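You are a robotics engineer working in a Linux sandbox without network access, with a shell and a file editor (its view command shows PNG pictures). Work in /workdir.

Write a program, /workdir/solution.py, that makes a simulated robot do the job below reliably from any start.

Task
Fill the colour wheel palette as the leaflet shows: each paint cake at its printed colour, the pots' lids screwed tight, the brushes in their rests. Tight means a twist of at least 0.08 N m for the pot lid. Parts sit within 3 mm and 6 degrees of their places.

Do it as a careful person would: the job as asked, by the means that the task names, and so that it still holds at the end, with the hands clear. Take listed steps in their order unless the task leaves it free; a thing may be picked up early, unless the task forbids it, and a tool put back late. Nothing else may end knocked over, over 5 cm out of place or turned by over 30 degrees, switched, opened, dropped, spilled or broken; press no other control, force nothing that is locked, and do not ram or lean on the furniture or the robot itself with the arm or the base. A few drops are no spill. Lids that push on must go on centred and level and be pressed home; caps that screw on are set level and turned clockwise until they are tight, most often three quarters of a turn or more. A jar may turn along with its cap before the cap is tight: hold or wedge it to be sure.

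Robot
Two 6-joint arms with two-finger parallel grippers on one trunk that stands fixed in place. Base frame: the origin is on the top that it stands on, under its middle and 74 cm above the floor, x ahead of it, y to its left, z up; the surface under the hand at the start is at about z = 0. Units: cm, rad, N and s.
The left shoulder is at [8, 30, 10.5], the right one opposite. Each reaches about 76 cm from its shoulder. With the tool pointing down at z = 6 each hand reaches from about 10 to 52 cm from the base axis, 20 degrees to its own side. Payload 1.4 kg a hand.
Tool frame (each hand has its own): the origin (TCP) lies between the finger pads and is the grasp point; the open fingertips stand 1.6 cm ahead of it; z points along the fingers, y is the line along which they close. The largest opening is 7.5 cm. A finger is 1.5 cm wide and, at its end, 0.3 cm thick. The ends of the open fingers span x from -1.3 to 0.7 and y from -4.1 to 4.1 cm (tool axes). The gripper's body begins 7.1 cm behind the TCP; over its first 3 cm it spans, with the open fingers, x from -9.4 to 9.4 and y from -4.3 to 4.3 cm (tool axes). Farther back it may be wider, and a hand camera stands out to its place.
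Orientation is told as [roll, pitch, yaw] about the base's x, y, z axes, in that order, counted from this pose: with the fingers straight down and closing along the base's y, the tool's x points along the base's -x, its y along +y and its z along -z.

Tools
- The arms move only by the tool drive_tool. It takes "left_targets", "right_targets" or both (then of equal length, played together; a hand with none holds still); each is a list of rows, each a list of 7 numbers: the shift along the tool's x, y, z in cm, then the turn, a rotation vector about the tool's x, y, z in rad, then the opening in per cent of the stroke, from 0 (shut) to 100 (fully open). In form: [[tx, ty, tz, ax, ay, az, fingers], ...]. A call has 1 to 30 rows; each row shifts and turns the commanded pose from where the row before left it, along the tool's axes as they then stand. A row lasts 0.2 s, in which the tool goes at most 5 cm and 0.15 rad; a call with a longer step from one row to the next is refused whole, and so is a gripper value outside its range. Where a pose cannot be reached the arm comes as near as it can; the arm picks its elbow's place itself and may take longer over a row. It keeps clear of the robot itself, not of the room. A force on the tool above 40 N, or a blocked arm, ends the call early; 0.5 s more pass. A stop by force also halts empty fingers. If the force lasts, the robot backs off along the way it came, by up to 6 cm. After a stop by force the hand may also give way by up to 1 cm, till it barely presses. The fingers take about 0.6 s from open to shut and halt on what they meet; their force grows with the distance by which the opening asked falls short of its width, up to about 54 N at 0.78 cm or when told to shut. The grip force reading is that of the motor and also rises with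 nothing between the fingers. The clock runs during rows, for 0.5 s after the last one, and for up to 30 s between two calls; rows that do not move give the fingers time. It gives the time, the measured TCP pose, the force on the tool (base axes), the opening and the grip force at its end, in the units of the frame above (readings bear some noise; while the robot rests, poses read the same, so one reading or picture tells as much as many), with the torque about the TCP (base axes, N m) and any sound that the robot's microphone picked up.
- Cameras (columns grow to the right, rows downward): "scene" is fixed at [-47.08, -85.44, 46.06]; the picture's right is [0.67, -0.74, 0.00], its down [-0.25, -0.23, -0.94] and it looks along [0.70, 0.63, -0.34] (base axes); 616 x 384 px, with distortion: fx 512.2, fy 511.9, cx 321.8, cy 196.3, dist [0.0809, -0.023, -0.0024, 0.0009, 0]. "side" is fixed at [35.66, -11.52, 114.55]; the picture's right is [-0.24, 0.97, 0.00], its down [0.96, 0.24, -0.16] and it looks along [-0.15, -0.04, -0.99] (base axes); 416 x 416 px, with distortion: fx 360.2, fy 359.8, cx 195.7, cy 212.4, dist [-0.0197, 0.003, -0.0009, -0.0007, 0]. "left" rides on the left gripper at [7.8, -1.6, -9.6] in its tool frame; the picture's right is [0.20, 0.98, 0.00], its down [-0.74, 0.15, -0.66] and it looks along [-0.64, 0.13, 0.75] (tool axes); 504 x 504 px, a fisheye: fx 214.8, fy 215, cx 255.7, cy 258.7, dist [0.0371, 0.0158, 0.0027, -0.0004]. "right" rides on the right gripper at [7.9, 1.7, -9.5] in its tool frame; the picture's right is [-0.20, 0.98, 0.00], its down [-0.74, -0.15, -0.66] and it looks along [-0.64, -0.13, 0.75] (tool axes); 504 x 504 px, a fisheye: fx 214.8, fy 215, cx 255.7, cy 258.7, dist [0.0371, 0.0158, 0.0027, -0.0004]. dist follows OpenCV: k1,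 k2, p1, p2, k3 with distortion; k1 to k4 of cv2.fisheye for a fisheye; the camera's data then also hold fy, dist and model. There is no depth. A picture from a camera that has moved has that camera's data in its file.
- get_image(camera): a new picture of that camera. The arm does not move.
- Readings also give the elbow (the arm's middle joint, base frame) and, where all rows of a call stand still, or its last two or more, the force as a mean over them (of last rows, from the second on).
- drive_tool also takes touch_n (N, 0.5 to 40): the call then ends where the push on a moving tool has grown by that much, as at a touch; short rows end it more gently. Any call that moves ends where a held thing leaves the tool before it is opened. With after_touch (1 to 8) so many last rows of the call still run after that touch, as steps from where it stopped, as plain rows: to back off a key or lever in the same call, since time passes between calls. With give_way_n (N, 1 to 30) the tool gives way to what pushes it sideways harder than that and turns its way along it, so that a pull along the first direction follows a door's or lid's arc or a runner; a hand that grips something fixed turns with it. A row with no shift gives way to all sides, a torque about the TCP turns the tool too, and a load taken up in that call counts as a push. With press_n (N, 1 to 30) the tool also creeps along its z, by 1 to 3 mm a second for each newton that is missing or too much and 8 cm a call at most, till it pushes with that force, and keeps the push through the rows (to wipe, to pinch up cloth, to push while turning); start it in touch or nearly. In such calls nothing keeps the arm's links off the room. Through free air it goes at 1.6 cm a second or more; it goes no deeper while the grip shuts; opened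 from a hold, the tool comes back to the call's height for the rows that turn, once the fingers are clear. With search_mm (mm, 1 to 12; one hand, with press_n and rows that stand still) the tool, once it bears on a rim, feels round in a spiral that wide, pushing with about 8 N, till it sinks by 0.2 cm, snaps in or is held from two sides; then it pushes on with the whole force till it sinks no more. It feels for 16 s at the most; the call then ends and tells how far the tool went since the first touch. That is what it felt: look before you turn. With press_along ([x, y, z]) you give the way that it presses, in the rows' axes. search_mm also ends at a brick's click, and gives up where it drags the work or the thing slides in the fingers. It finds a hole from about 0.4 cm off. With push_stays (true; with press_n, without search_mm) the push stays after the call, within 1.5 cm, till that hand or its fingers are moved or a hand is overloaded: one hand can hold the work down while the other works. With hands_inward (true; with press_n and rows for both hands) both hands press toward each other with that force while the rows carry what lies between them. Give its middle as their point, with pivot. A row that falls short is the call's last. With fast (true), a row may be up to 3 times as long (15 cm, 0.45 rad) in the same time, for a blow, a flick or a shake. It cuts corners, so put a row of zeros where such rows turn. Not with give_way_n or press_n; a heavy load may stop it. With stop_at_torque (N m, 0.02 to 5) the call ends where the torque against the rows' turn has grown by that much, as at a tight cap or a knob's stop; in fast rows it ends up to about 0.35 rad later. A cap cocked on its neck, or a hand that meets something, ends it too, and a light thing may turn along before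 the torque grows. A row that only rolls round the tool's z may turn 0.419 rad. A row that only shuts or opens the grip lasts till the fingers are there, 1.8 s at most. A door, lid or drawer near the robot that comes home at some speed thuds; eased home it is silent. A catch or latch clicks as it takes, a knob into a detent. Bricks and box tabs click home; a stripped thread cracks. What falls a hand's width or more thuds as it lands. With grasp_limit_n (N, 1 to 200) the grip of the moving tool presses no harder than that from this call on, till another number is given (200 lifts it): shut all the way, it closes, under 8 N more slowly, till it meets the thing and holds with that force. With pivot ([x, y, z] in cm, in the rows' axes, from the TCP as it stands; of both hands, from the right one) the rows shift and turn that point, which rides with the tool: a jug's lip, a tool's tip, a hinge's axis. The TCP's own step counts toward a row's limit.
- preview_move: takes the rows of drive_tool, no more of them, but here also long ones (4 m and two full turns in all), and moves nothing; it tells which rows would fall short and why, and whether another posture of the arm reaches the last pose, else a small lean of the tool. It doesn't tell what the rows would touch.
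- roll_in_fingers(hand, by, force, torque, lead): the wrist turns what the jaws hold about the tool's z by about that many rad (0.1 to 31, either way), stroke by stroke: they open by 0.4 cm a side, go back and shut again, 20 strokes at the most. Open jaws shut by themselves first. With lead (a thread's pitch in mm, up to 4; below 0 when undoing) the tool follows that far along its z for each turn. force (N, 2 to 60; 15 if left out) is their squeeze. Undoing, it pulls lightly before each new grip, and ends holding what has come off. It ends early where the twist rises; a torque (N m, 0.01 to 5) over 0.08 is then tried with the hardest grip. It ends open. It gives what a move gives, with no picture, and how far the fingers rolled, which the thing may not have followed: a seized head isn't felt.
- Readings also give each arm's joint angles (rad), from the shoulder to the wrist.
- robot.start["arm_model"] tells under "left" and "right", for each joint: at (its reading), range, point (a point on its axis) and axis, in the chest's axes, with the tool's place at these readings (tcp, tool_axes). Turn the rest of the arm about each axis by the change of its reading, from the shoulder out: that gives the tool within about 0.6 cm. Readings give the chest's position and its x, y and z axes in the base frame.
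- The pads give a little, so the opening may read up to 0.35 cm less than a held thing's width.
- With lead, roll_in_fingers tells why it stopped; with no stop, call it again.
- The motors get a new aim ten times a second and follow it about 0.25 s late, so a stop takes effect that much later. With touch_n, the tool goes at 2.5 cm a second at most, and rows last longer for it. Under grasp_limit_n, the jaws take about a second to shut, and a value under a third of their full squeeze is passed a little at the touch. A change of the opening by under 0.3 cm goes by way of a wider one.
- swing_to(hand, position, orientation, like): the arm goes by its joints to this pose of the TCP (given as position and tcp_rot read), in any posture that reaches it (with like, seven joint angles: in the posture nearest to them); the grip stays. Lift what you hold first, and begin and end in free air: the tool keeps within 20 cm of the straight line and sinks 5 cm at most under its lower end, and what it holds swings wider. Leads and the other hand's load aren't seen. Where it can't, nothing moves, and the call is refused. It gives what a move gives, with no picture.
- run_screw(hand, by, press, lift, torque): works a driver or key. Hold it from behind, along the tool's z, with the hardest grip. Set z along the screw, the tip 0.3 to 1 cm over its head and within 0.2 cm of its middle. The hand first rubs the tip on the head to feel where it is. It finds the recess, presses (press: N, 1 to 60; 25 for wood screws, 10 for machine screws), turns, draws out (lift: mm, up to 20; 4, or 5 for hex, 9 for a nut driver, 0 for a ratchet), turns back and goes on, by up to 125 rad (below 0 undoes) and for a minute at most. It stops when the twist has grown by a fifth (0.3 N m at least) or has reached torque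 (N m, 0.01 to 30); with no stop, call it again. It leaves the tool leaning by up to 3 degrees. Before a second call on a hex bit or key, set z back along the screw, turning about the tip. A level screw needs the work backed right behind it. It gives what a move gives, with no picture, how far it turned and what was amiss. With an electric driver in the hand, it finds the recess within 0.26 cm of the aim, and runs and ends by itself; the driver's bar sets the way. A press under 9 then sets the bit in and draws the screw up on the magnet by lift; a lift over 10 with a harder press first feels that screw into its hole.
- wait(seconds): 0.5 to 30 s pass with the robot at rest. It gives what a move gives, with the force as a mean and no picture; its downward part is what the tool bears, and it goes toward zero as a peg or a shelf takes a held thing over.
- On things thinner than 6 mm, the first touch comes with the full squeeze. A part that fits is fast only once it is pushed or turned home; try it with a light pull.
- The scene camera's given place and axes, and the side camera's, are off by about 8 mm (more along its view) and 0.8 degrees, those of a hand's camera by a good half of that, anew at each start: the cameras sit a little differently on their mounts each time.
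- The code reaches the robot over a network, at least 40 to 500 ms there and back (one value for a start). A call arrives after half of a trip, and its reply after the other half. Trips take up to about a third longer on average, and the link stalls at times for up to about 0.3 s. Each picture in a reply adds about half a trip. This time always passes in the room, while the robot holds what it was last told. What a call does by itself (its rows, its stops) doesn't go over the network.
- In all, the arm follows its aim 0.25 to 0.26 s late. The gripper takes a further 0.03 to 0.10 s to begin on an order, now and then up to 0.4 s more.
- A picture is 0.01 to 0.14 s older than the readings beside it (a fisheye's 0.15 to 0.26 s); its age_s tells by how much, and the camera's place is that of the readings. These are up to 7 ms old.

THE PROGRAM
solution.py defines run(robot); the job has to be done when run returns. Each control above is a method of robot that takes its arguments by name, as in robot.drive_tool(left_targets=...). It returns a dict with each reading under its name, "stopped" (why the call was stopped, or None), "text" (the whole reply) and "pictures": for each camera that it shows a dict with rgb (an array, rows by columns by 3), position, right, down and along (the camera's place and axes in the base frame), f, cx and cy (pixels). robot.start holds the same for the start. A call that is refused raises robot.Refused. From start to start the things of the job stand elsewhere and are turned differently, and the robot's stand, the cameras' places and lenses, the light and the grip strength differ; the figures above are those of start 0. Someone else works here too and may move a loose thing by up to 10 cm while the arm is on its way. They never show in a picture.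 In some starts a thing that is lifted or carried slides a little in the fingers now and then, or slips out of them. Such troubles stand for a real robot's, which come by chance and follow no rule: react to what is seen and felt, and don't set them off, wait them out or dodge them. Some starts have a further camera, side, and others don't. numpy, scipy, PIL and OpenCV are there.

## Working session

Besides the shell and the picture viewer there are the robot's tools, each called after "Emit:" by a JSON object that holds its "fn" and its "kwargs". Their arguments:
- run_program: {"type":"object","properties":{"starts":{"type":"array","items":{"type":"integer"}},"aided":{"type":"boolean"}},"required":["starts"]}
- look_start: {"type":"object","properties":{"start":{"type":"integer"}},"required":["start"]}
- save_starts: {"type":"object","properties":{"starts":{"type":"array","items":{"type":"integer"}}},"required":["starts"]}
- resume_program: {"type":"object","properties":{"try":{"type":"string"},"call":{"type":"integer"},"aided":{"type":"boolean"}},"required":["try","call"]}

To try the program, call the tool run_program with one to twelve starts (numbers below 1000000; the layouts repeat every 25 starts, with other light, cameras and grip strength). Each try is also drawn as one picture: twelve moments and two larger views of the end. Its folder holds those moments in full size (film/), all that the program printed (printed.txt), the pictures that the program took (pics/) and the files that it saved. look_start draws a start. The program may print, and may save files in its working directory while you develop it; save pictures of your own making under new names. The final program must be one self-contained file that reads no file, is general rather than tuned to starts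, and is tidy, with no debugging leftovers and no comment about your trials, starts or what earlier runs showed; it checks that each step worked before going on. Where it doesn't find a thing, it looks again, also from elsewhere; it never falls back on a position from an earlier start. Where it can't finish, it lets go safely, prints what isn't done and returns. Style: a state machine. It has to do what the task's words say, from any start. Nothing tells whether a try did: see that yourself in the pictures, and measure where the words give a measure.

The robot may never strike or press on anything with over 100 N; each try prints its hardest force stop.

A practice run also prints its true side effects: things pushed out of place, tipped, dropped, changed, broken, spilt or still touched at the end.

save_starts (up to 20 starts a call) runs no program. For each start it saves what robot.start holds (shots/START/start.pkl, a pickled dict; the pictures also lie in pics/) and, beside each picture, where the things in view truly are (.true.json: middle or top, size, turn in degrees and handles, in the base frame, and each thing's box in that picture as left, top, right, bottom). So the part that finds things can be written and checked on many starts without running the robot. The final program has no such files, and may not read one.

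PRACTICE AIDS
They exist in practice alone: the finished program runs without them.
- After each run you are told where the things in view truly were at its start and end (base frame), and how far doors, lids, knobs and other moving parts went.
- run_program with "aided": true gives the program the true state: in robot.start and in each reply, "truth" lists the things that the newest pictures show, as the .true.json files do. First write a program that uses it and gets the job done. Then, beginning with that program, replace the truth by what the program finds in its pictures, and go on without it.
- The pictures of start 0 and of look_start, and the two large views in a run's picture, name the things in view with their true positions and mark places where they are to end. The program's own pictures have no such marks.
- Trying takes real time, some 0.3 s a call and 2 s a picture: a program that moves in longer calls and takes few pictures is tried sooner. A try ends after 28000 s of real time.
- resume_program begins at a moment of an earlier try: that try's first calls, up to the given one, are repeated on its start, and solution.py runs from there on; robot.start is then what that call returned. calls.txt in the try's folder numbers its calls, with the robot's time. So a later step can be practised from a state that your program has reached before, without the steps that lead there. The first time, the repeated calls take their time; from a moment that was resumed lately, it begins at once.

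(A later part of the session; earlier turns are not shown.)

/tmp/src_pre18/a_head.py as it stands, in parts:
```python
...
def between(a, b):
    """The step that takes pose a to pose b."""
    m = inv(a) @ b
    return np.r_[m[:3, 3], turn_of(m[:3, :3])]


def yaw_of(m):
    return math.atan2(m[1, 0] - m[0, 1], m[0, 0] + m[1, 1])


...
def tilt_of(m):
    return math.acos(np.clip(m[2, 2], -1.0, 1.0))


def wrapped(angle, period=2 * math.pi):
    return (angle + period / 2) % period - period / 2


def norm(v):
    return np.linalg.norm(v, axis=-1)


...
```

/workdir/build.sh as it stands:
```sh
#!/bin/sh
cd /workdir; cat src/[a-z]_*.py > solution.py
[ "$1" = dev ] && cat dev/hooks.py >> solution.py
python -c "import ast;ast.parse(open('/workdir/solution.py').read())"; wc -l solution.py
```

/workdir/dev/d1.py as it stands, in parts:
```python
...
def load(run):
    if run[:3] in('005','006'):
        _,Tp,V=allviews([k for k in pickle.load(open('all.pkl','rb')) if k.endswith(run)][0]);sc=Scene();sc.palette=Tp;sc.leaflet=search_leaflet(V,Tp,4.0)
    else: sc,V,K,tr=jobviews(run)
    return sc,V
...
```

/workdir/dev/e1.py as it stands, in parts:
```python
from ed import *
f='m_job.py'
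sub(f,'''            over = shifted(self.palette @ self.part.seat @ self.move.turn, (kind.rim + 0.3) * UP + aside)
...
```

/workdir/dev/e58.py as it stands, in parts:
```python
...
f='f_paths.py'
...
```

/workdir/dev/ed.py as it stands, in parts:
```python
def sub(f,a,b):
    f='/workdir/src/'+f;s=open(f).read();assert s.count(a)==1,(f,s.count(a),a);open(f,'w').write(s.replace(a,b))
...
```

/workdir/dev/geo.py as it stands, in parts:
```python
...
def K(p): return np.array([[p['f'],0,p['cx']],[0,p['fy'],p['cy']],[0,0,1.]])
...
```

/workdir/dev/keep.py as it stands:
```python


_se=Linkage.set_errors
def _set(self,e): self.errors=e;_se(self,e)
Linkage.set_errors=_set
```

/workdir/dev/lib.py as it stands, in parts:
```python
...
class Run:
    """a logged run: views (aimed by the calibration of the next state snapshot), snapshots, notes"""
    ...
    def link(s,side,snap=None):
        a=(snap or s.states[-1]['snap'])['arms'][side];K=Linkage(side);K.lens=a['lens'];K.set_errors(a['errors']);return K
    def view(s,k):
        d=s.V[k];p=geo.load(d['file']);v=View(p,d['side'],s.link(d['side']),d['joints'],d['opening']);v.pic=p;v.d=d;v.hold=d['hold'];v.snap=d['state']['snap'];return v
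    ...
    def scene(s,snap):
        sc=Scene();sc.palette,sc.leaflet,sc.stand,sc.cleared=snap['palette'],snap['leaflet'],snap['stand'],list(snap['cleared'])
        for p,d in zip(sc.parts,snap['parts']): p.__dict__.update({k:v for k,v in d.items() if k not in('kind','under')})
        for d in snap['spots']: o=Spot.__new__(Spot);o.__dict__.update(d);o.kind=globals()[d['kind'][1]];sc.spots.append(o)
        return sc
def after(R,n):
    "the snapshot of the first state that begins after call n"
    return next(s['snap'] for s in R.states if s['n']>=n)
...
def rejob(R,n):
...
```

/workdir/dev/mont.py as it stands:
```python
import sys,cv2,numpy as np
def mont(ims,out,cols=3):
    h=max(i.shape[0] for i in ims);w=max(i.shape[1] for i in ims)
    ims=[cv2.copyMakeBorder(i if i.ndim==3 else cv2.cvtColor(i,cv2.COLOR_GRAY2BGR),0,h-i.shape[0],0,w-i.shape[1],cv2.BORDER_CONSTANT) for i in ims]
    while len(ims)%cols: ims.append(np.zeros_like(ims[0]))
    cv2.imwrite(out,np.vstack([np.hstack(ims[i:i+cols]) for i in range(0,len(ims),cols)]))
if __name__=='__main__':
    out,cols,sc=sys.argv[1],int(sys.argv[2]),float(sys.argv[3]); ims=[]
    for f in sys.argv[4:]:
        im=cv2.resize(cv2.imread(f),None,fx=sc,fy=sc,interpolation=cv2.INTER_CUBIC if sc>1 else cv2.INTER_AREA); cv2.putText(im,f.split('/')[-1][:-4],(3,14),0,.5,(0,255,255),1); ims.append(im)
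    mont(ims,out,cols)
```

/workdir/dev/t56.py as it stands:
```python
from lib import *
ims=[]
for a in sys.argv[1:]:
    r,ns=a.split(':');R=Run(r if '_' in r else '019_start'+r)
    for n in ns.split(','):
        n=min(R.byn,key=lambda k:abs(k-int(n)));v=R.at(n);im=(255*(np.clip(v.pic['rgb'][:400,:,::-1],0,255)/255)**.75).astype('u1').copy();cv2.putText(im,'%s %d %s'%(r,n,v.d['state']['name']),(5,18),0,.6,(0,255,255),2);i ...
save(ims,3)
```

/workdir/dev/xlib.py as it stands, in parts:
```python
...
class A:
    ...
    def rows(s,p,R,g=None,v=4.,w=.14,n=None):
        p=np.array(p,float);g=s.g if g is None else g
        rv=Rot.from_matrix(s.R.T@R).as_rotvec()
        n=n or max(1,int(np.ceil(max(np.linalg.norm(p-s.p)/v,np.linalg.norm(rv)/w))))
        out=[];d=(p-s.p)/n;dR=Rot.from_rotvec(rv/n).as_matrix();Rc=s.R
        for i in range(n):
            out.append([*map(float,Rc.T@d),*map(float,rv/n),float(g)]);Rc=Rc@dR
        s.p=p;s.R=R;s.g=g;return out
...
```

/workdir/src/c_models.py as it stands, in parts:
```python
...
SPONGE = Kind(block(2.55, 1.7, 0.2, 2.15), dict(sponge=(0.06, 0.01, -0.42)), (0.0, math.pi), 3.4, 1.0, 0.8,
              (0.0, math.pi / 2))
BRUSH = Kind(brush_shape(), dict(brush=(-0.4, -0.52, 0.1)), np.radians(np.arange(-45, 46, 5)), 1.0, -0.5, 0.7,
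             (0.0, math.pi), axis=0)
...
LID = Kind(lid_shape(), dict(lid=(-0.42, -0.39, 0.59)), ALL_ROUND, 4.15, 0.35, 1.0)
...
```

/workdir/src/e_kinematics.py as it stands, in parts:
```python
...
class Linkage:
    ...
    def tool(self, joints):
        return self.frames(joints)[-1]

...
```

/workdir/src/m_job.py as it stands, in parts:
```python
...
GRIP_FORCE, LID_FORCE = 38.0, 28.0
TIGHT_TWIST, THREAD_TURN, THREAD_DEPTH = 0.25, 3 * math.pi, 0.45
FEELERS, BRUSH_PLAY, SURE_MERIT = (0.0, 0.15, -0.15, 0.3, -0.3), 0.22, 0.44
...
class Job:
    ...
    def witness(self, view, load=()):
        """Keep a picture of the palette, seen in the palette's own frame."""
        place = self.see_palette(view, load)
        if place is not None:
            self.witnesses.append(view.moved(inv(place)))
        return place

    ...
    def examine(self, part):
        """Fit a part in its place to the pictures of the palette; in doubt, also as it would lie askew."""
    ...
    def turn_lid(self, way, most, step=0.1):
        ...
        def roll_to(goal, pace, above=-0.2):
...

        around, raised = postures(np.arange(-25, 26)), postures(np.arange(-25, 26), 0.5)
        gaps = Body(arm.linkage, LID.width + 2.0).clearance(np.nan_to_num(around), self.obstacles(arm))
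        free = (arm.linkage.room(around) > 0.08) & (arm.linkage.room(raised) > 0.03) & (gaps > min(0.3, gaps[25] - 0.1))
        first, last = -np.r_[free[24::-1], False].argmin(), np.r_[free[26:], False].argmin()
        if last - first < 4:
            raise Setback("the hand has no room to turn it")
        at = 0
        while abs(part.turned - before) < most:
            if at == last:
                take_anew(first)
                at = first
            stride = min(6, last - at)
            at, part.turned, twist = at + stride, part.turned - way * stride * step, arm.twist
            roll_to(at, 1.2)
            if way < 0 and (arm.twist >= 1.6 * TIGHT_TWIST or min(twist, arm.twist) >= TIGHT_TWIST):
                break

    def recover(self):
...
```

View /workdir/runs/022_start311/film.png

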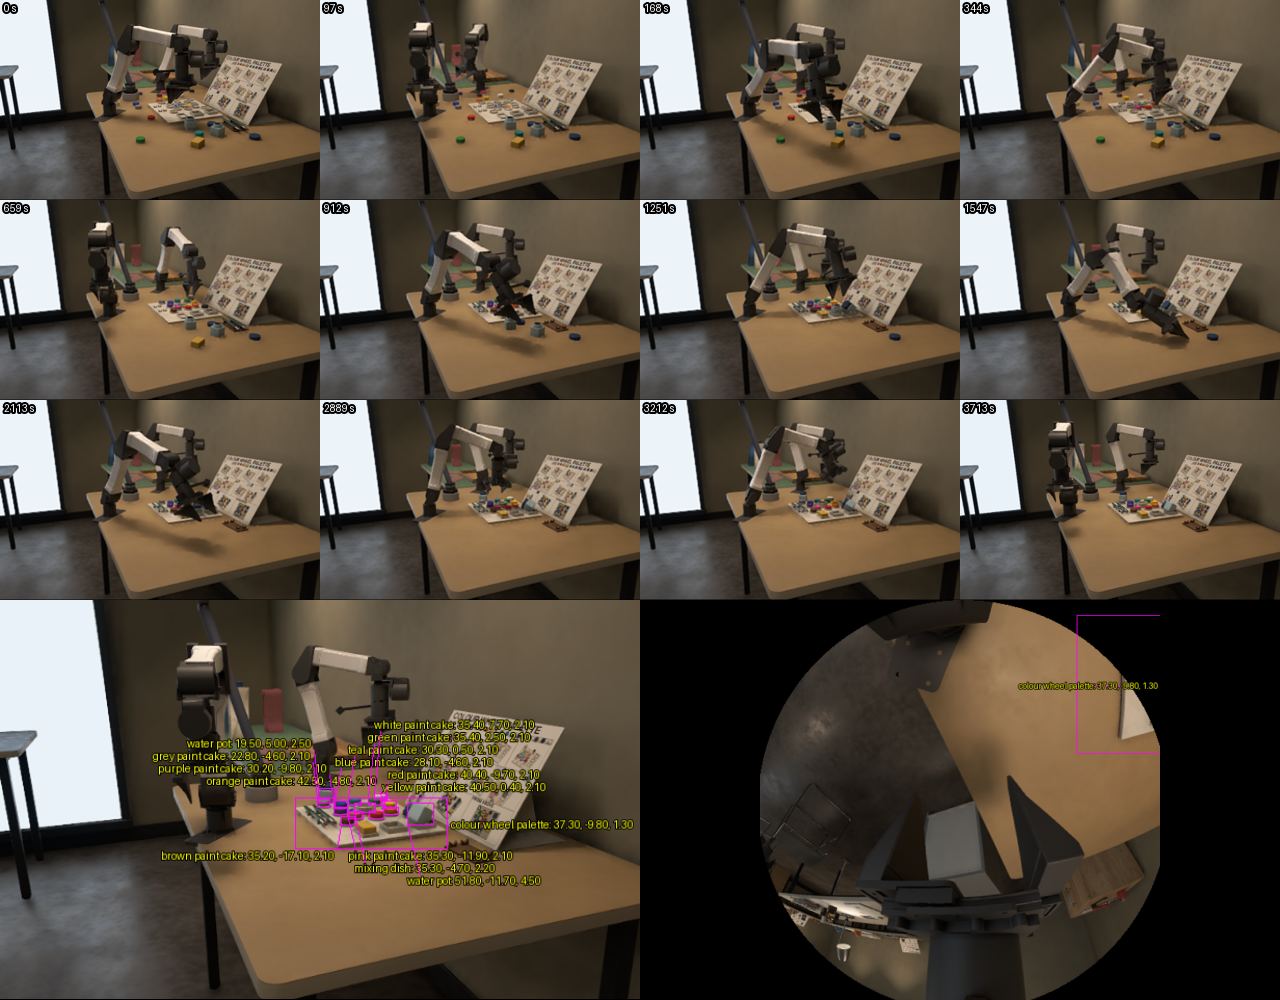

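```bash
cd /workdir/dev && cat > t83.py <<'E'
from lib import *
R=Run(sys.argv[1]);a,b=map(int,sys.argv[2:4]);sn=after(R,a);sc=R.scene(sn);p=sc.parts[sn['part']];side=sn['arm'];K=R.link(side,sn);seat=sn['local']@p.seat
notes={n['n']:n for n in R.notes};hold=sn['arms'][side]['hold']
for n in range(a,b):
    nm,kw,r=R.calls[n]
    if n not in notes: print(n,nm);continue
    T=K.tool(notes[n]['q']);L=T@hold;C=K.tool(notes[n]['aim'])@hold
    print(n,len(kw[side+'_targets']),'%3.0f'%kw[side+'_targets'][-1][6],'op %.2f'%r[side+'_opening'],np.round((L-seat)[:3,3],2),'yaw %.2f tilt %.2f'%(yaw_of(L),tilt_of(L)),'cmd',np.round((C-seat)[:3,3],1),'F',r[side+'_wrist_force'],'tz',r[side+'_ft_torque'][2],r['stopped'] or '')
E
python t83.py 022_start311 659 726 | cut -c1-150; awk '$1>=653 && $1<=659' ../runs/022_start311/trace.txt | cut -c1-170; python t56.py 022_start311:656,658,728,731,734,738
```

```text
659 4   0 op 4.17 [ 0.07 -0.04  0.51] yaw 0.97 tilt 0.02 cmd [-0.4  0.3 -0.6] F [-6.1, -3.5, -0.3] tz -0.01 
660 2   0 op 4.17 [ 0.07 -0.04  0.51] yaw 0.97 tilt 0.02 cmd [-0.4  0.3 -0.6] F [-6.1, -2.0, -0.1] tz 0.0 
661 9   0 op 4.17 [-0.08 -0.03  0.47] yaw 0.39 tilt 0.01 cmd [-0.   0.8  1.4] F [2.9, 0.1, 0.7] tz 0.06 
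662 7   0 op 4.17 [-0.05  0.03  0.38] yaw -0.20 tilt 0.01 cmd [-0.5  0.5 -0.6] F [-7.9, -5.1, -1.7] tz 0.03 
663 5   0 op 4.17 [-0.04  0.06  0.32] yaw -0.40 tilt 0.01 cmd [-0.5  0.5 -0.6] F [-6.7, -4.2, -1.7] tz 0.1 
664 2  82 op 6.17 [-0.05  0.2   0.36] yaw -0.42 tilt 0.01 cmd [-0.5  0.5 -0.6] F [-2.9, -2.4, -0.1] tz 0.04 
665 21  82 op 6.17 [0.43 0.11 1.51] yaw 1.16 tilt 0.02 cmd [-0.3 -0.1  0.2] F [0.7, 0.6, 0.8] tz -0.03 
666 5  82 op 6.17 [-0.27 -0.02  0.46] yaw 1.18 tilt 0.01 cmd [-0.6  0.6 -0.4] F [-4.6, -1.4, 0.0] tz -0.05 
667 2   0 op 4.20 [-0.2  -0.07  0.41] yaw 1.18 tilt 0.01 cmd [-0.6  0.6 -0.4] F [-2.6, -1.8, 0.4] tz -0.02 
668 6   0 op 4.20 [-0.18  0.02  0.49] yaw 0.60 tilt 0.01 cmd [-0.   0.8  1.4] F [8.2, 2.2, 2.4] tz 0.06 
669 8   0 op 4.20 [-0.03  0.07  0.35] yaw 0.00 tilt 0.00 cmd [-0.5  0.5 -0.6] F [-8.0, -3.6, -0.6] tz 0.05 
670 5   0 op 4.20 [0.04 0.09 0.37] yaw -0.41 tilt 0.01 cmd [-0.5  0.5 -0.6] F [-8.1, -4.5, 0.6] tz 0.09 
671 2  82 op 6.20 [-0.24 -0.01  0.03] yaw -0.43 tilt 0.02 cmd [-0.5  0.5 -0.6] F [0.6, -0.7, 0.9] tz -0.02 
672 22  82 op 6.20 [0.23 0.23 1.32] yaw 1.16 tilt 0.01 cmd [-0.3 -0.1  0.1] F [-2.1, -0.5, 0.5] tz -0.03 
673 4  82 op 6.20 [-0.24  0.02  0.06] yaw 1.18 tilt 0.01 cmd [-0.4  0.1 -0.5] F [-5.7, -1.5, -1.4] tz -0.03 
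674 2   0 op 4.20 [-0.11 -0.06  0.18] yaw 1.18 tilt 0.01 cmd [-0.4  0.1 -0.5] F [-8.3, -1.9, -0.3] tz -0.05 
675 6   0 op 4.20 [-0.18  0.06  0.08] yaw 0.60 tilt 0.01 cmd [-0.   0.8  1.4] F [6.9, 1.9, 0.7] tz 0.04 
676 8   0 op 4.20 [0.07 0.05 0.08] yaw -0.01 tilt 0.01 cmd [-0.5  0.5 -0.6] F [-8.0, -4.0, -0.2] tz 0.06 
677 4   0 op 4.20 [0.06 0.07 0.  ] yaw -0.41 tilt 0.01 cmd [-0.5  0.5 -0.7] F [-3.8, -2.0, 0.3] tz 0.05 
678 2  82 op 6.20 [0.05 0.19 0.08] yaw -0.43 tilt 0.01 cmd [-0.5  0.5 -0.7] F [-3.9, -2.7, -2.0] tz 0.06 
679 22  82 op 6.20 [0.14 0.2  1.17] yaw 1.17 tilt 0.01 cmd [-0.3 -0.1  0. ] F [-3.3, -0.1, -0.3] tz -0.04 
680 4  82 op 6.20 [-0.05  0.15  0.52] yaw 1.18 tilt 0.00 cmd [-0.4  0.1 -0.6] F [1.7, 0.4, 2.0] tz -0.03 
681 2   0 op 4.15 [0.05 0.24 0.55] yaw 1.18 tilt 0.00 cmd [-0.4  0.1 -0.6] F [3.4, 1.3, 3.2] tz -0.02 
682 7   0 op 4.15 [0.08 0.14 0.58] yaw 0.60 tilt 0.02 cmd [-0.   0.8  1.3] F [7.1, 1.2, 2.2] tz 0.03 
683 8   0 op 4.15 [0.19 0.06 0.47] yaw -0.00 tilt 0.01 cmd [-0.5  0.5 -0.7] F [-7.1, -4.2, 0.5] tz 0.08 
684 5   0 op 4.15 [ 0.28 -0.1   0.46] yaw -0.41 tilt 0.02 cmd [-0.5  0.5 -0.8] F [-6.9, -4.2, -0.2] tz 0.06 
685 2  82 op 6.15 [-0.1  -0.08  0.08] yaw -0.42 tilt 0.02 cmd [-0.5  0.5 -0.8] F [-6.1, -4.7, -2.0] tz 0.07 
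686 21  82 op 6.15 [0.22 0.27 1.16] yaw 1.16 tilt 0.01 cmd [-0.3 -0.1 -0.1] F [-5.1, -1.0, -1.0] tz -0.03 
687 4  82 op 6.15 [-0.35 -0.03  0.27] yaw 1.17 tilt 0.01 cmd [-0.4  0.1 -0.7] F [-7.8, -2.4, -2.3] tz 0.01 
688 3  82 op 6.15 [-0.    0.07  0.69] yaw 1.26 tilt 0.02 cmd [-0.2  0.2 -0. ] F [-9.2, -2.4, -2.9] tz -0.04 
689 2   0 op 4.15 [-0.01  0.16  0.67] yaw 1.27 tilt 0.02 cmd [-0.2  0.2 -0. ] F [-1.3, -0.8, 0.4] tz -0.05 
690 12   0 op 4.15 [0.12 0.06 0.74] yaw 0.59 tilt 0.02 cmd [-0.   0.8  1.2] F [8.1, 2.8, 3.3] tz 0.08 
691 8   0 op 4.15 [ 0.21 -0.04  0.65] yaw 0.00 tilt 0.02 cmd [-0.5  0.5 -0.8] F [-8.0, -4.2, 0.8] tz 0.05 
692 6   0 op 4.15 [ 0.14 -0.09  0.56] yaw -0.40 tilt 0.02 cmd [-0.5  0.5 -0.8] F [-6.2, -4.4, -0.3] tz 0.05 
693 2  82 op 6.15 [0.07 0.02 0.48] yaw -0.43 tilt 0.02 cmd [-0.5  0.5 -0.8] F [-2.4, -2.1, -1.3] tz 0.02 
694 21  82 op 6.15 [0.29 0.09 1.02] yaw 1.16 tilt 0.01 cmd [-0.3 -0.1 -0.1] F [-3.4, -0.6, -1.3] tz -0.05 
695 4  82 op 6.15 [0.49 0.29 0.75] yaw 1.18 tilt 0.02 cmd [-0.4  0.2 -0.7] F [-2.4, -0.6, 0.7] tz -0.03 
696 3  82 op 6.15 [ 0.09 -0.03  0.64] yaw 1.15 tilt 0.01 cmd [-0.6 -0.4 -0.8] F [-2.8, -0.6, -0.2] tz -0.01 
697 2   0 op 4.15 [-0.24 -0.22  0.11] yaw 1.14 tilt 0.03 cmd [-0.6 -0.4 -0.8] F [-1.7, -0.9, 0.1] tz 0.02 
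698 9   0 op 4.15 [-0.35 -0.09  0.15] yaw 0.59 tilt 0.01 cmd [-0.1  0.8  1.1] F [7.1, 2.2, 2.2] tz 0.03 
699 7   0 op 4.15 [-0.26  0.11  0.07] yaw 0.00 tilt 0.01 cmd [-0.5  0.6 -0.9] F [-7.3, -4.5, 1.2] tz 0.09 
700 5   0 op 4.15 [-0.15  0.17  0.13] yaw -0.40 tilt 0.00 cmd [-0.5  0.5 -0.9] F [-6.6, -4.5, -0.4] tz 0.18 
701 2  82 op 6.15 [-0.19  0.16 -0.03] yaw -0.43 tilt 0.01 cmd [-0.5  0.5 -0.9] F [-8.0, -3.8, -2.5] tz 0.02 
702 22  82 op 6.15 [-0.1   0.08  0.76] yaw 1.16 tilt 0.00 cmd [-0.3 -0.1 -0.2] F [-7.2, -2.2, -1.7] tz -0.02 
703 4  82 op 6.15 [-0.3   0.01  0.17] yaw 1.18 tilt 0.01 cmd [-0.4  0.2 -0.8] F [-3.8, -0.7, -0.3] tz -0.05 
704 2   0 op 4.15 [-0.06  0.15  0.19] yaw 1.18 tilt 0.00 cmd [-0.4  0.2 -0.8] F [2.8, 0.6, 3.3] tz -0.06 
705 7   0 op 4.12 [0.68 0.41 0.27] yaw 0.61 tilt 0.04 cmd [-0.1  0.8  1. ] F [9.5, 2.0, 1.9] tz 0.39 
706 8   0 op 2.00 [1.82 0.39 1.08] yaw -0.03 tilt 0.08 cmd [-0.5  0.6 -0.9] F [-1.6, -3.3, 1.1] tz 0.04 
707 5   0 op 0.00 [2.07 0.46 1.19] yaw -0.04 tilt 0.09 cmd [2.1 0.5 1.2] F [1.4, 0.9, 0.7] tz -0.02 stopped in row 1 (right hand): the held thing left
708 5   0 op 0.00 [1.92 0.24 1.16] yaw -0.41 tilt 0.09 cmd [-0.5  0.5 -0.9] F [-4.1, -4.3, 0.3] tz 0.02 
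709 2  82 op 6.10 [1.73 0.5  1.46] yaw -0.44 tilt 0.09 cmd [-0.5  0.5 -0.9] F [2.3, -1.0, 3.5] tz 0.09 
710 23  82 op 6.12 [-0.47  0.11  0.38] yaw 1.17 tilt 0.02 cmd [-0.3 -0.1 -0.2] F [-6.8, -1.6, -1.6] tz -0.05 
711 3  82 op 6.12 [-0.48  0.2  -0.63] yaw 1.18 tilt 0.02 cmd [0.1 0.2 0.7] F [6.5, 3.0, 2.0] tz 0.03 
712 3  82 op 6.12 [-0.23  0.11 -0.25] yaw 1.14 tilt 0.02 cmd [0.6 0.1 1.4] F [-0.7, -1.1, -1.4] tz 0.08 
713 2   0 op 4.67 [0.06 0.15 0.05] yaw 1.12 tilt 0.02 cmd [0.6 0.1 1.4] F [-3.8, -0.9, -2.6] tz -0.14 
714 2  82 op 6.17 [0.03 0.12 0.04] yaw 1.12 tilt 0.02 cmd [0.6 0.1 1.4] F [-2.0, 0.3, -1.9] tz -0.02 
715 3  82 op 6.17 [-0.38  0.16  0.6 ] yaw 1.17 tilt 0.01 cmd [-0.4  0.2 -0.2] F [-7.1, -0.9, -0.8] tz -0.06 
716 3  82 op 6.17 [-0.49  0.14 -0.04] yaw 1.18 tilt 0.01 cmd [0.1 0.2 0.7] F [6.5, 2.2, 2.6] tz -0.01 
717 3  82 op 6.17 [-0.26  0.15 -0.28] yaw 1.27 tilt 0.02 cmd [0.3 0.3 0.7] F [2.8, 1.6, -0.7] tz -0.04 
718 2   0 op 4.75 [0.25 0.41 0.27] yaw 1.27 tilt 0.04 cmd [0.3 0.3 0.7] F [2.4, 1.3, 0.7] tz -0.09 
719 2  82 op 6.15 [0.24 0.4  0.24] yaw 1.27 tilt 0.04 cmd [0.3 0.3 0.7] F [5.2, 0.9, 1.2] tz -0.02 
720 4  82 op 6.15 [-0.16  0.3   1.03] yaw 1.19 tilt 0.01 cmd [-0.   0.7  1.8] F [0.6, -1.1, -0.7] tz 0.03 
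721 3  82 op 6.15 [-0.35  0.26  0.27] yaw 1.18 tilt 0.00 cmd [ 0.3 -0.   1.2] F [4.1, 2.7, 0.7] tz 0.01 
722 3  82 op 6.15 [-0.18  0.11 -0.15] yaw 1.29 tilt 0.03 cmd [ 0.1 -0.1  0.5] F [1.4, 0.6, 0.2] tz -0.02 
723 2   0 op 2.88 [-0.04  0.83  0.37] yaw 1.30 tilt 0.03 cmd [-0.   0.8  0.4] F [1.3, 1.5, 0.6] tz -0.04 stopped in row 1 (right hand): the held thing
724 2   0 op 0.00 [0.02 1.69 0.74] yaw 1.32 tilt 0.05 cmd [-0.   0.8  0.4] F [3.1, 1.5, 1.4] tz 0.01 
725 3   0 op 0.00 [0.4  1.52 2.28] yaw 1.31 tilt 0.07 cmd [-0.2  1.5  0.9] F [-1.5, -0.5, 1.5] tz -0.04 
653 1066    opening 4.17 [-0.04   0.     0.235  0.    -0.     0.   ]
653 1066 carry lid right
655 1071 align lid right
656 1071    load True [ 0.002  0.038  0.05  -0.001  0.004  0.   ]
656 1071    palette [-0.218 -0.087  0.108  0.001  0.     0.002] [0.094 0.08  1.775 0.003 0.015 0.005]
657 1073    settle [0.059 0.099 0.325] -> [-0.018 -0.013 -0.053 -0.001  0.023  0.017] 1
658 1073    load True [-0.015  0.039  0.037 -0.001 -0.012  0.   ]
658 1073    palette [-0.013  0.002  0.114  0.003  0.002  0.   ] [ 0.008 -0.037  1.379 -0.003  0.008  0.017]
658 1073 insert lid right
659 1075 screw lid right
```

View /workdir/v/a.png

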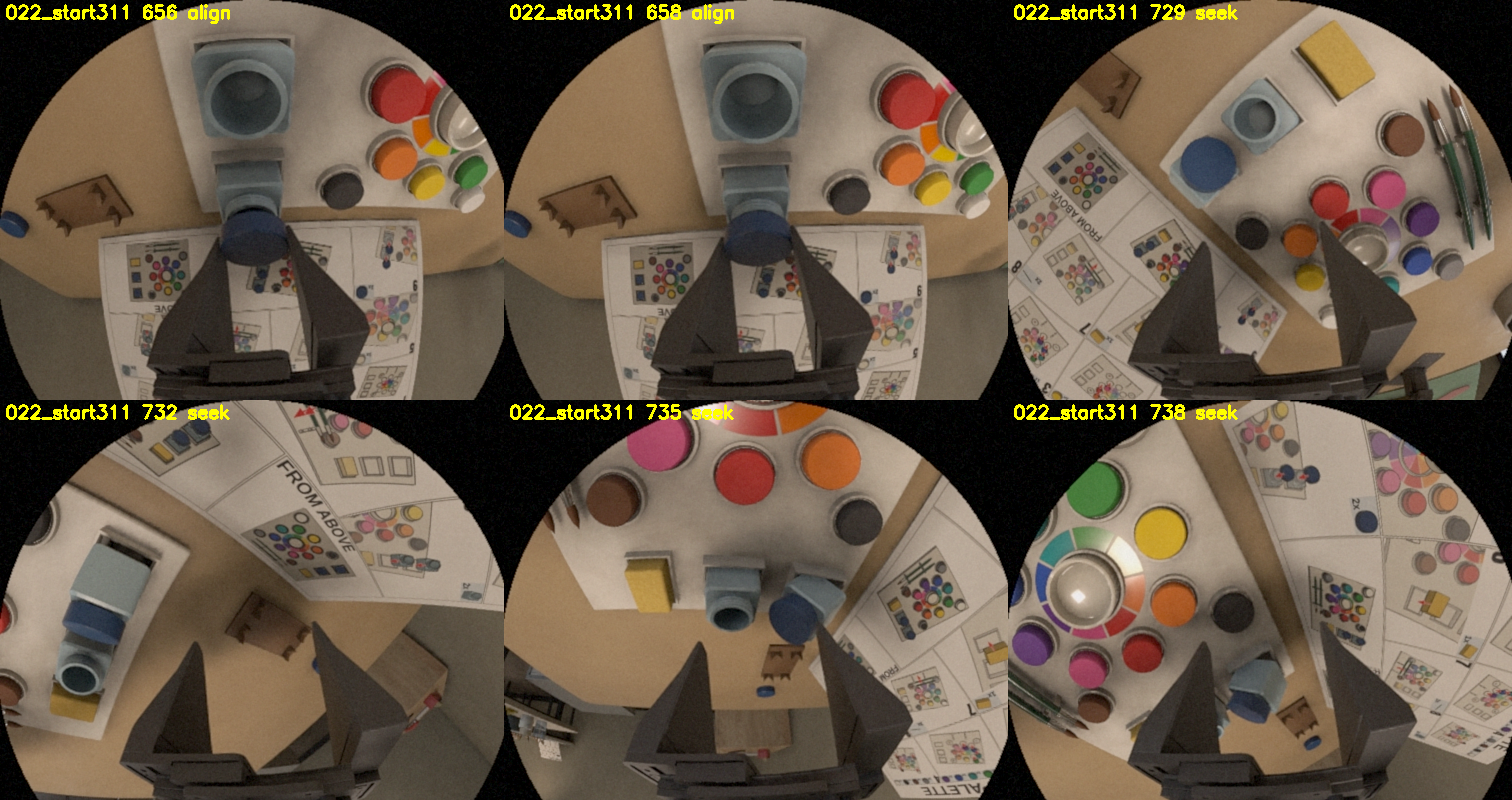

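```bash
cd /workdir/dev && cat > t84.py <<'E'
from lib import *
out=[]
for d in sorted(glob.glob('/workdir/runs/02[0-3]_start*')):
    R=Run(d.split('/')[-1]);notes={n['n']:n for n in R.notes}
    for s,nx in zip(R.states,R.states[1:]):
        if s['name']!='screw': continue
        sn=s['snap'];sc=R.scene(sn);p=sc.parts[sn['part']];side=sn['arm'];K=R.link(side,sn);seat=sn['local']@p.seat;hold=sn['arms'][side]['hold'];tot=p.turned;rows=[];prev=None
        for n in range(s['n']+1,nx['n']+1):
            nm,kw,r=R.calls[n]
            if n not in notes: continue
            L=K.tool(notes[n]['q'])@hold;y=yaw_of(L)
            if prev is not None and kw[side+'_targets'][-1][6]==0 and 'grasp_limit_n' not in kw:
                tot+=wrapped(yaw_of(prev)-y);rows.append((tot,r[side+'_ft_torque'][2],norm((L-prev)[:2,3]),(L-prev)[2,3],wrapped(yaw_of(prev)-y)))
            prev=L
        out.append((d[-3:],np.array(rows)))
pickle.dump(out,open('lids.pkl','wb'))
E
python t84.py; python - <<'E'
import pickle,numpy as np
out=pickle.load(open('/workdir/dev/lids.pkl','rb'))
for k,r in out[::2]+[o for o in out if o[0]=='311'][:1]:
    if len(r): print(k,'free max %.2f |'%r[r[:,0]<8.5,1].max(initial=0),' '.join('%.1f:%.2f(%.1f)'%tuple(x[:3]) for x in r[-4:]))
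A=np.concatenate([r for k,r in out if len(r)]);f=A[A[:,0]<8.6,1];print(len(f),np.percentile(f,[1,50,90,99,100]))
print(np.sort([r[-1,1] for k,r in out if len(r)]).round(2))
print(np.sort([r[r[:,1]>.2,0].min(initial=99) for k,r in out if len(r)]).round(1))
E
```

```text
177 free max 0.08 | 7.8:0.04(0.1) 8.4:0.08(0.2) 9.0:0.07(0.1) 9.5:0.74(0.2)
178 free max 0.08 | 7.9:0.06(0.0) 8.5:0.08(0.1) 9.1:0.08(0.1) 9.6:0.64(0.1)
180 free max 0.10 | 8.0:0.03(0.1) 8.7:0.08(0.1) 8.9:0.02(0.1) 9.5:0.45(0.2)
182 free max 0.10 | 8.2:0.10(0.1) 8.7:0.06(0.1) 8.9:0.07(0.0) 9.5:0.49(0.1)
184 free max 0.09 | 8.6:0.06(0.0) 9.2:0.15(0.2) 9.8:0.31(0.0) 10.3:0.60(0.2)
186 free max 0.10 | 8.2:0.10(0.1) 8.8:0.09(0.1) 9.2:0.17(0.1) 9.8:0.42(0.3)
188 free max 0.11 | 8.6:0.06(0.1) 8.7:0.06(0.0) 9.2:0.16(0.1) 9.8:0.74(0.1)
189 free max 0.09 | 8.1:0.04(0.1) 8.8:0.08(0.0) 9.1:0.10(0.0) 9.6:0.92(0.3)
193 free max 0.10 | 8.3:0.07(0.1) 8.9:0.06(0.0) 9.3:0.14(0.1) 9.8:0.60(0.1)
195 free max 0.10 | 8.3:0.06(0.1) 8.9:0.03(0.0) 9.2:0.14(0.1) 9.8:0.54(0.1)
196 free max 0.10 | 7.9:0.06(0.1) 8.5:0.10(0.1) 9.0:0.08(0.1) 9.6:0.43(0.3)
199 free max 0.08 | 8.5:0.10(0.1) 8.7:0.08(0.0) 9.2:0.15(0.1) 9.8:0.88(0.2)
300 free max 0.09 | 8.9:0.08(0.0) 9.4:0.20(0.1) 10.0:0.31(0.2) 10.6:0.66(1.0)
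301 free max 0.07 | 8.2:0.03(0.1) 8.8:0.06(0.1) 9.2:0.12(0.1) 9.8:0.50(0.1)
304 free max 0.10 | 8.7:0.05(0.1) 8.9:0.04(0.1) 9.4:0.22(0.1) 10.0:0.47(0.4)
308 free max 0.10 | 8.1:0.05(0.1) 8.8:0.04(0.1) 9.0:0.07(0.1) 9.6:0.46(0.2)
310 free max 0.12 | 8.2:0.06(0.1) 8.8:0.05(0.1) 9.1:0.07(0.0) 9.6:0.50(0.3)
315 free max 0.09 | 7.8:0.07(0.2) 8.4:0.05(0.1) 9.0:0.09(0.1) 9.5:0.60(0.2)
317 free max 0.10 | 8.6:0.08(0.1) 8.7:0.06(0.0) 9.3:0.13(0.1) 9.8:0.74(0.2)
319 free max 0.10 | 8.7:0.08(0.1) 8.9:0.06(0.0) 9.4:0.18(0.1) 10.0:0.42(0.4)
322 free max 0.09 | 8.7:0.08(0.1) 8.9:0.05(0.1) 9.4:0.20(0.1) 10.0:0.48(0.3)
323 free max 0.10 | 8.1:0.07(0.1) 8.8:0.04(0.0) 9.1:0.07(0.0) 9.6:0.57(0.2)
327 free max 0.09 | 7.7:0.06(0.1) 8.3:0.07(0.2) 8.9:0.04(0.2) 9.5:0.49(0.2)
302 free max 0.08 | 8.1:0.04(0.0) 8.7:0.10(0.3) 9.3:0.19(0.1) 9.9:0.50(0.7)
303 free max 0.09 | 8.6:0.07(0.1) 8.7:0.07(0.0) 9.3:0.17(0.2) 9.9:0.62(0.3)
305 free max 0.12 | 8.3:0.12(0.1) 8.9:0.02(0.1) 9.4:0.18(0.1) 10.0:0.51(0.1)
306 free max 0.08 | 7.9:0.05(0.1) 8.5:0.04(0.1) 9.1:0.07(0.1) 9.7:0.54(0.1)
307 free max 0.11 | 8.6:0.08(0.0) 8.7:0.08(0.1) 9.2:0.13(0.1) 9.8:0.55(0.2)
309 free max 0.11 | 8.5:0.08(0.1) 9.1:0.12(0.1) 9.6:0.31(0.1) 10.2:0.55(0.2)
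311 free max 0.10 | 9.9:0.39(0.8) 10.6:0.04(1.1) 10.6:-0.02(0.3) 11.0:0.02(0.3)
312 free max 0.10 | 8.6:0.08(0.0) 8.7:0.03(0.1) 9.2:0.16(0.1) 9.8:0.52(0.1)
316 free max 0.10 | 8.6:0.07(0.1) 8.7:0.09(0.1) 9.2:0.14(0.1) 9.8:0.72(0.1)
320 free max 0.10 | 8.0:0.06(0.2) 8.6:0.05(0.1) 9.2:0.15(0.1) 9.7:0.49(0.2)
340 free max 0.09 | 7.9:0.03(0.0) 8.5:0.04(0.0) 9.0:0.09(0.1) 9.6:0.65(0.1)
352 free max 0.11 | 8.1:0.05(0.1) 8.7:0.06(0.2) 9.3:0.22(0.1) 9.8:0.63(0.5)
311 free max 0.10 | 9.9:0.39(0.8) 10.6:0.04(1.1) 10.6:-0.02(0.3) 11.0:0.02(0.3)
1061 [0.01 0.06 0.09 0.11 0.12]
[0.02 0.4  0.42 0.42 0.43 0.43 0.45 0.45 0.45 0.46 0.46 0.47 0.48 0.48
 0.49 0.49 0.49 0.49 0.5  0.5  0.5  0.5  0.5  0.5  0.51 0.51 0.52 0.52
 0.52 0.52 0.52 0.53 0.54 0.54 0.54 0.54 0.54 0.55 0.55 0.55 0.55 0.56
 0.56 0.56 0.57 0.57 0.6  0.6  0.6  0.62 0.62 0.63 0.64 0.65 0.65 0.66
 0.66 0.67 0.69 0.7  0.71 0.72 0.74 0.74 0.74 0.75 0.88 0.88 0.92 0.96]
[ 9.3  9.4  9.4  9.4  9.4  9.5  9.5  9.5  9.5  9.5  9.5  9.6  9.6  9.6
  9.6  9.6  9.6  9.6  9.6  9.6  9.6  9.6  9.6  9.6  9.6  9.6  9.6  9.7
  9.7  9.7  9.7  9.7  9.7  9.7  9.7  9.7  9.8  9.8  9.8  9.8  9.8  9.8
  9.8  9.8  9.8  9.8  9.8  9.8  9.8  9.8  9.8  9.8  9.8  9.8  9.8  9.8
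  9.8  9.8  9.9  9.9  9.9 10.  10.  10.  10.  10.  10.  10.  11.4 12.2]
```

```bash
cd /workdir/dev && python - <<'E'
from ed import *
sub('m_job.py',"""            stride = min(6, last - at)
            at, part.turned, twist = at + stride, part.turned - way * stride * step, arm.twist
            roll_to(at, 1.2)
            if way < 0 and (arm.twist >= 1.6 * TIGHT_TWIST or min(twist, arm.twist) >= TIGHT_TWIST):
                break
""","""            # A long stroke on a tight lid would lever the pot out of its socket.
            stride = 1 if twist > FREE_TWIST else np.clip(round((THREAD_TURN - 0.3 - part.turned) / step), 2, 6)
            stride = min(stride if way < 0 else 6, last - at)
            at, part.turned = at + stride, part.turned - way * stride * step
            roll_to(at, 1.2)
            if way < 0 and (arm.twist >= 1.3 * TIGHT_TWIST or min(twist, arm.twist) >= TIGHT_TWIST):
                break
            twist = arm.twist
""")
sub('m_job.py',"""        at = 0
        while abs""","""        at, twist = 0, 0.0
        while abs""")
sub('m_job.py',"TIGHT_TWIST, THREAD_TURN, THREAD_DEPTH = 0.25, 3 * math.pi, 0.45","FREE_TWIST, TIGHT_TWIST, THREAD_TURN, THREAD_DEPTH = 0.14, 0.25, 3 * math.pi, 0.45")
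E
cat drops.py | head -40; cat > t85.py <<'E'
from lib import *
from multiprocessing import Pool
def one(d):
    R=Run(d.split('/')[-1]);ins=[s for s in R.states if s['name']=='inspect'][-1];V=[R.view(k) for k,v in enumerate(R.V) if v['state'] is ins]
    job=rejob(R,ins['n']);job.witnesses=[]
    for v in V: job.witness(v)
    o=[]
    for p in job.scene.parts:
        if p.kind in(BRUSH,SPONGE,LID):
            f,a,c=job.examine(p);b=between(p.seat,f.place);o.append('%s %.2f %.2f %.2f %d (%.2f)'%(p.name[0],b[0],b[1],b[2],round(math.degrees(b[5])),f.share))
    return d[-3:]+' '+' | '.join(o)
with Pool(2) as P:
    for l in P.imap(one,sorted(glob.glob('/workdir/runs/%s_start*'%sys.argv[1]))): print(l,flush=True)
E
python t85.py 022; grep -h "verdict brush" ../runs/022_start309/trace.txt ../runs/022_start311/trace.txt | cut -c1-130 | head -14
```

```text
def _prepare(job):
    "dev only: do only some parts, or let parts fall on the way"
    tr=[t for t in job.robot.start.get('truth',[]) if 'palette' in t['name']]
    here=lambda c: tr and norm(np.subtract(tr[0]['centre'][:2],c))<.3
    P=job.scene.parts
    for c,names in _ONLY:
        if here(c):
            for p in P:
                if p.name not in names: p.setbacks=99
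            if 'pot' not in names:
                for p in P: p.under=None
            job.inspections=9;return
    if not any(map(here,_DROP)): return
    rng=np.random.default_rng(int(abs(tr[0]['centre'][0]*10+tr[0]['centre'][1]*70))+_SEED);carry0=job.carry;job.inspections=9
    cakes=np.sort(rng.permutation(12)[:6]);fall={P[k] for k in cakes[3:]}|{P[rng.choice([12,13])],P[rng.choice([14,16])],P[18]}
    for p in P:
        if p not in fall and P.index(p) not in [*cakes,16]: p.setbacks=99
    def dropping():
        arm,part=job.arm,job.part;kind=arm.kind
        if part not in fall or not arm.holds(): return carry0()
        fall.remove(part);tilted=kind is not BRUSH and rng.random()<(.3 if kind is CAKE else .55)
        def drop():
            arm.open_to(arm.width+1.5);arm.drive(arm.still(2));arm.fingers=0.0;arm.drive(arm.still(2));arm.aim,arm.adrift=arm.joints,True
            _T('   dropped',part.name,tilted,arm.tool[:3,3]);raise Setback('test drop')
        if not tilted:
            def dr(rows,**kw):
                del arm.drive;n=min(len(rows)-1,int(rng.uniform(5,22)));arm.drive(rows[:n]);drop()
            arm.drive=dr
            try: return carry0()
            finally: arm.__dict__.pop('drive',None)
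        T0=arm.tool
        for _ in range(200):
            q=arm.linkage.joints(shifted(T0,(rng.normal(0,2),rng.normal(0,2),rng.uniform(2,5)))@pose(rotation=about(1,rng.choice([-1,1])*rng.uniform(.7,1.5))))
            if arm.linkage.room(q)>.1 and arm.body().clearance(q,job.obstacles(arm))>1.0: job.go(q);break
        drop()
    job.carry=dropping
302 s -0.02 -0.01 0.09 0 (0.79) | b -0.09 -0.03 0.07 0 (0.86) | b -0.04 -0.16 -0.00 1 (0.86) | l -0.06 -0.02 -0.06 0 (0.81) | l -0.11 -0.01 0.12 0 (0.68)
303 s 0.06 -0.04 0.04 0 (0.89) | b -0.04 -0.07 -0.04 0 (0.84) | b -0.08 -0.10 -0.05 0 (0.85) | l -0.03 -0.07 0.02 0 (0.77) | l 0.02 -0.04 0.09 0 (0.61)
305 s -0.01 -0.01 -0.01 0 (0.92) | b 0.03 -0.06 0.03 0 (0.94) | b -0.12 -0.09 -0.00 0 (0.95) | l -0.03 -0.11 0.02 0 (0.67) | l -0.06 -0.06 0.04 0 (0.67)
306 s -0.04 -0.05 0.07 0 (0.96) | b -0.08 -0.07 0.05 0 (0.93) | b 0.06 -0.08 0.03 0 (0.94) | l -0.07 -0.08 0.05 0 (0.56) | l -0.02 -0.00 0.07 0 (0.73)
307 s -0.01 -0.04 0.05 0 (0.91) | b -0.08 -0.08 0.02 0 (0.93) | b 0.06 -0.11 0.02 0 (0.89) | l -0.06 -0.16 0.11 0 (0.85) | l 0.00 -0.02 0.24 0 (0.79)
309 s -0.09 -0.07 0.03 0 (0.71) | b -0.17 -0.07 0.04 0 (0.95) | b 0.13 -0.17 -0.03 0 (0.77) | l -0.06 -0.05 0.02 0 (0.76) | l -0.10 -0.01 0.02 0 (0.73)
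311 s -0.07 0.03 0.08 0 (0.92) | b -0.21 -0.06 0.02 0 (0.88) | b -0.15 -0.11 0.03 0 (0.87) | l -0.13 -0.17 -0.21 0 (0.28) | l 0.02 0.12 0.02 0 (0.35)
312 s 0.03 0.04 0.11 0 (0.90) | b 0.03 0.01 0.10 0 (0.91) | b -0.08 -0.03 0.06 0 (0.84) | l -0.07 -0.11 0.10 0 (0.86) | l -0.11 0.00 0.17 0 (0.73)
316 s 0.00 0.00 0.00 0 (0.00) | b -0.08 -0.11 -0.01 0 (0.88) | b -0.05 -0.16 0.01 0 (0.84) | l -0.09 -0.18 0.10 0 (0.85) | l -0.12 -0.03 0.02 0 (0.66)
320 s 0.05 -0.02 0.05 1 (0.89) | b -0.06 -0.09 0.01 0 (0.91) | b -0.05 -0.10 -0.05 0 (0.79) | l -0.09 -0.09 0.02 0 (0.73) | l -0.11 -0.00 0.07 0 (0.80)
340 s -0.03 0.01 0.09 1 (0.80) | b -0.15 -0.07 0.01 0 (0.90) | b -0.06 -0.07 0.05 0 (0.86) | l -0.05 -0.10 0.04 0 (0.79) | l -0.10 -0.07 0.09 0 (0.72)
352 s 0.02 0.02 0.11 1 (0.85) | b -0.20 -0.06 0.02 0 (0.83) | b -0.12 -0.11 0.06 0 (0.80) | l -0.05 -0.06 0.01 0 (0.77) | l -0.10 -0.03 0.02 0 (0.72)
437 637    verdict brush 0.00 0.00 1 None
440 643    verdict brush 0.71 0.56 2 None
467 681    verdict brush 0.89 0.72 1 None
635 977    verdict brush 0.00 0.00 2 ('0.00', array([ 0.242, -0.108,  0.   ,  0.   ,  0.   ,  0.001]))
635 977    verdict brush 0.83 0.63 2 None
659 1003    verdict brush 0.69 0.48 1 None
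662 1008    verdict brush 0.75 0.55 2 None
674 1026    verdict brush 0.95 0.66 2 None
674 1026    verdict brush 0.77 0.60 2 None
505 842    verdict brush 0.88 0.63 1 None
538 892    verdict brush 0.67 0.50 1 None
541 898    verdict brush 0.00 0.00 2 ('0.00', array([-0.235, -0.039,  0.   ,  0.   ,  0.   , -0.001]))
574 950    verdict brush 0.83 0.61 1 None
1329 2680    verdict brush 0.92 0.67 4 None
```

```bash
cd /workdir && ./build.sh dev && cat >> solution.py <<'E'


def _prepare(job):
    for p in job.scene.parts:
        if p.name not in ('pot','lid'): p.setbacks=99
    job.inspections=9
E
cd dev && timeout 200 python mock.py 20 2>&1 | tail -3
```

```text
2813 solution.py
20 cpu 44 sim 1205 calls 494 pics 176 the palette is filled | 
```

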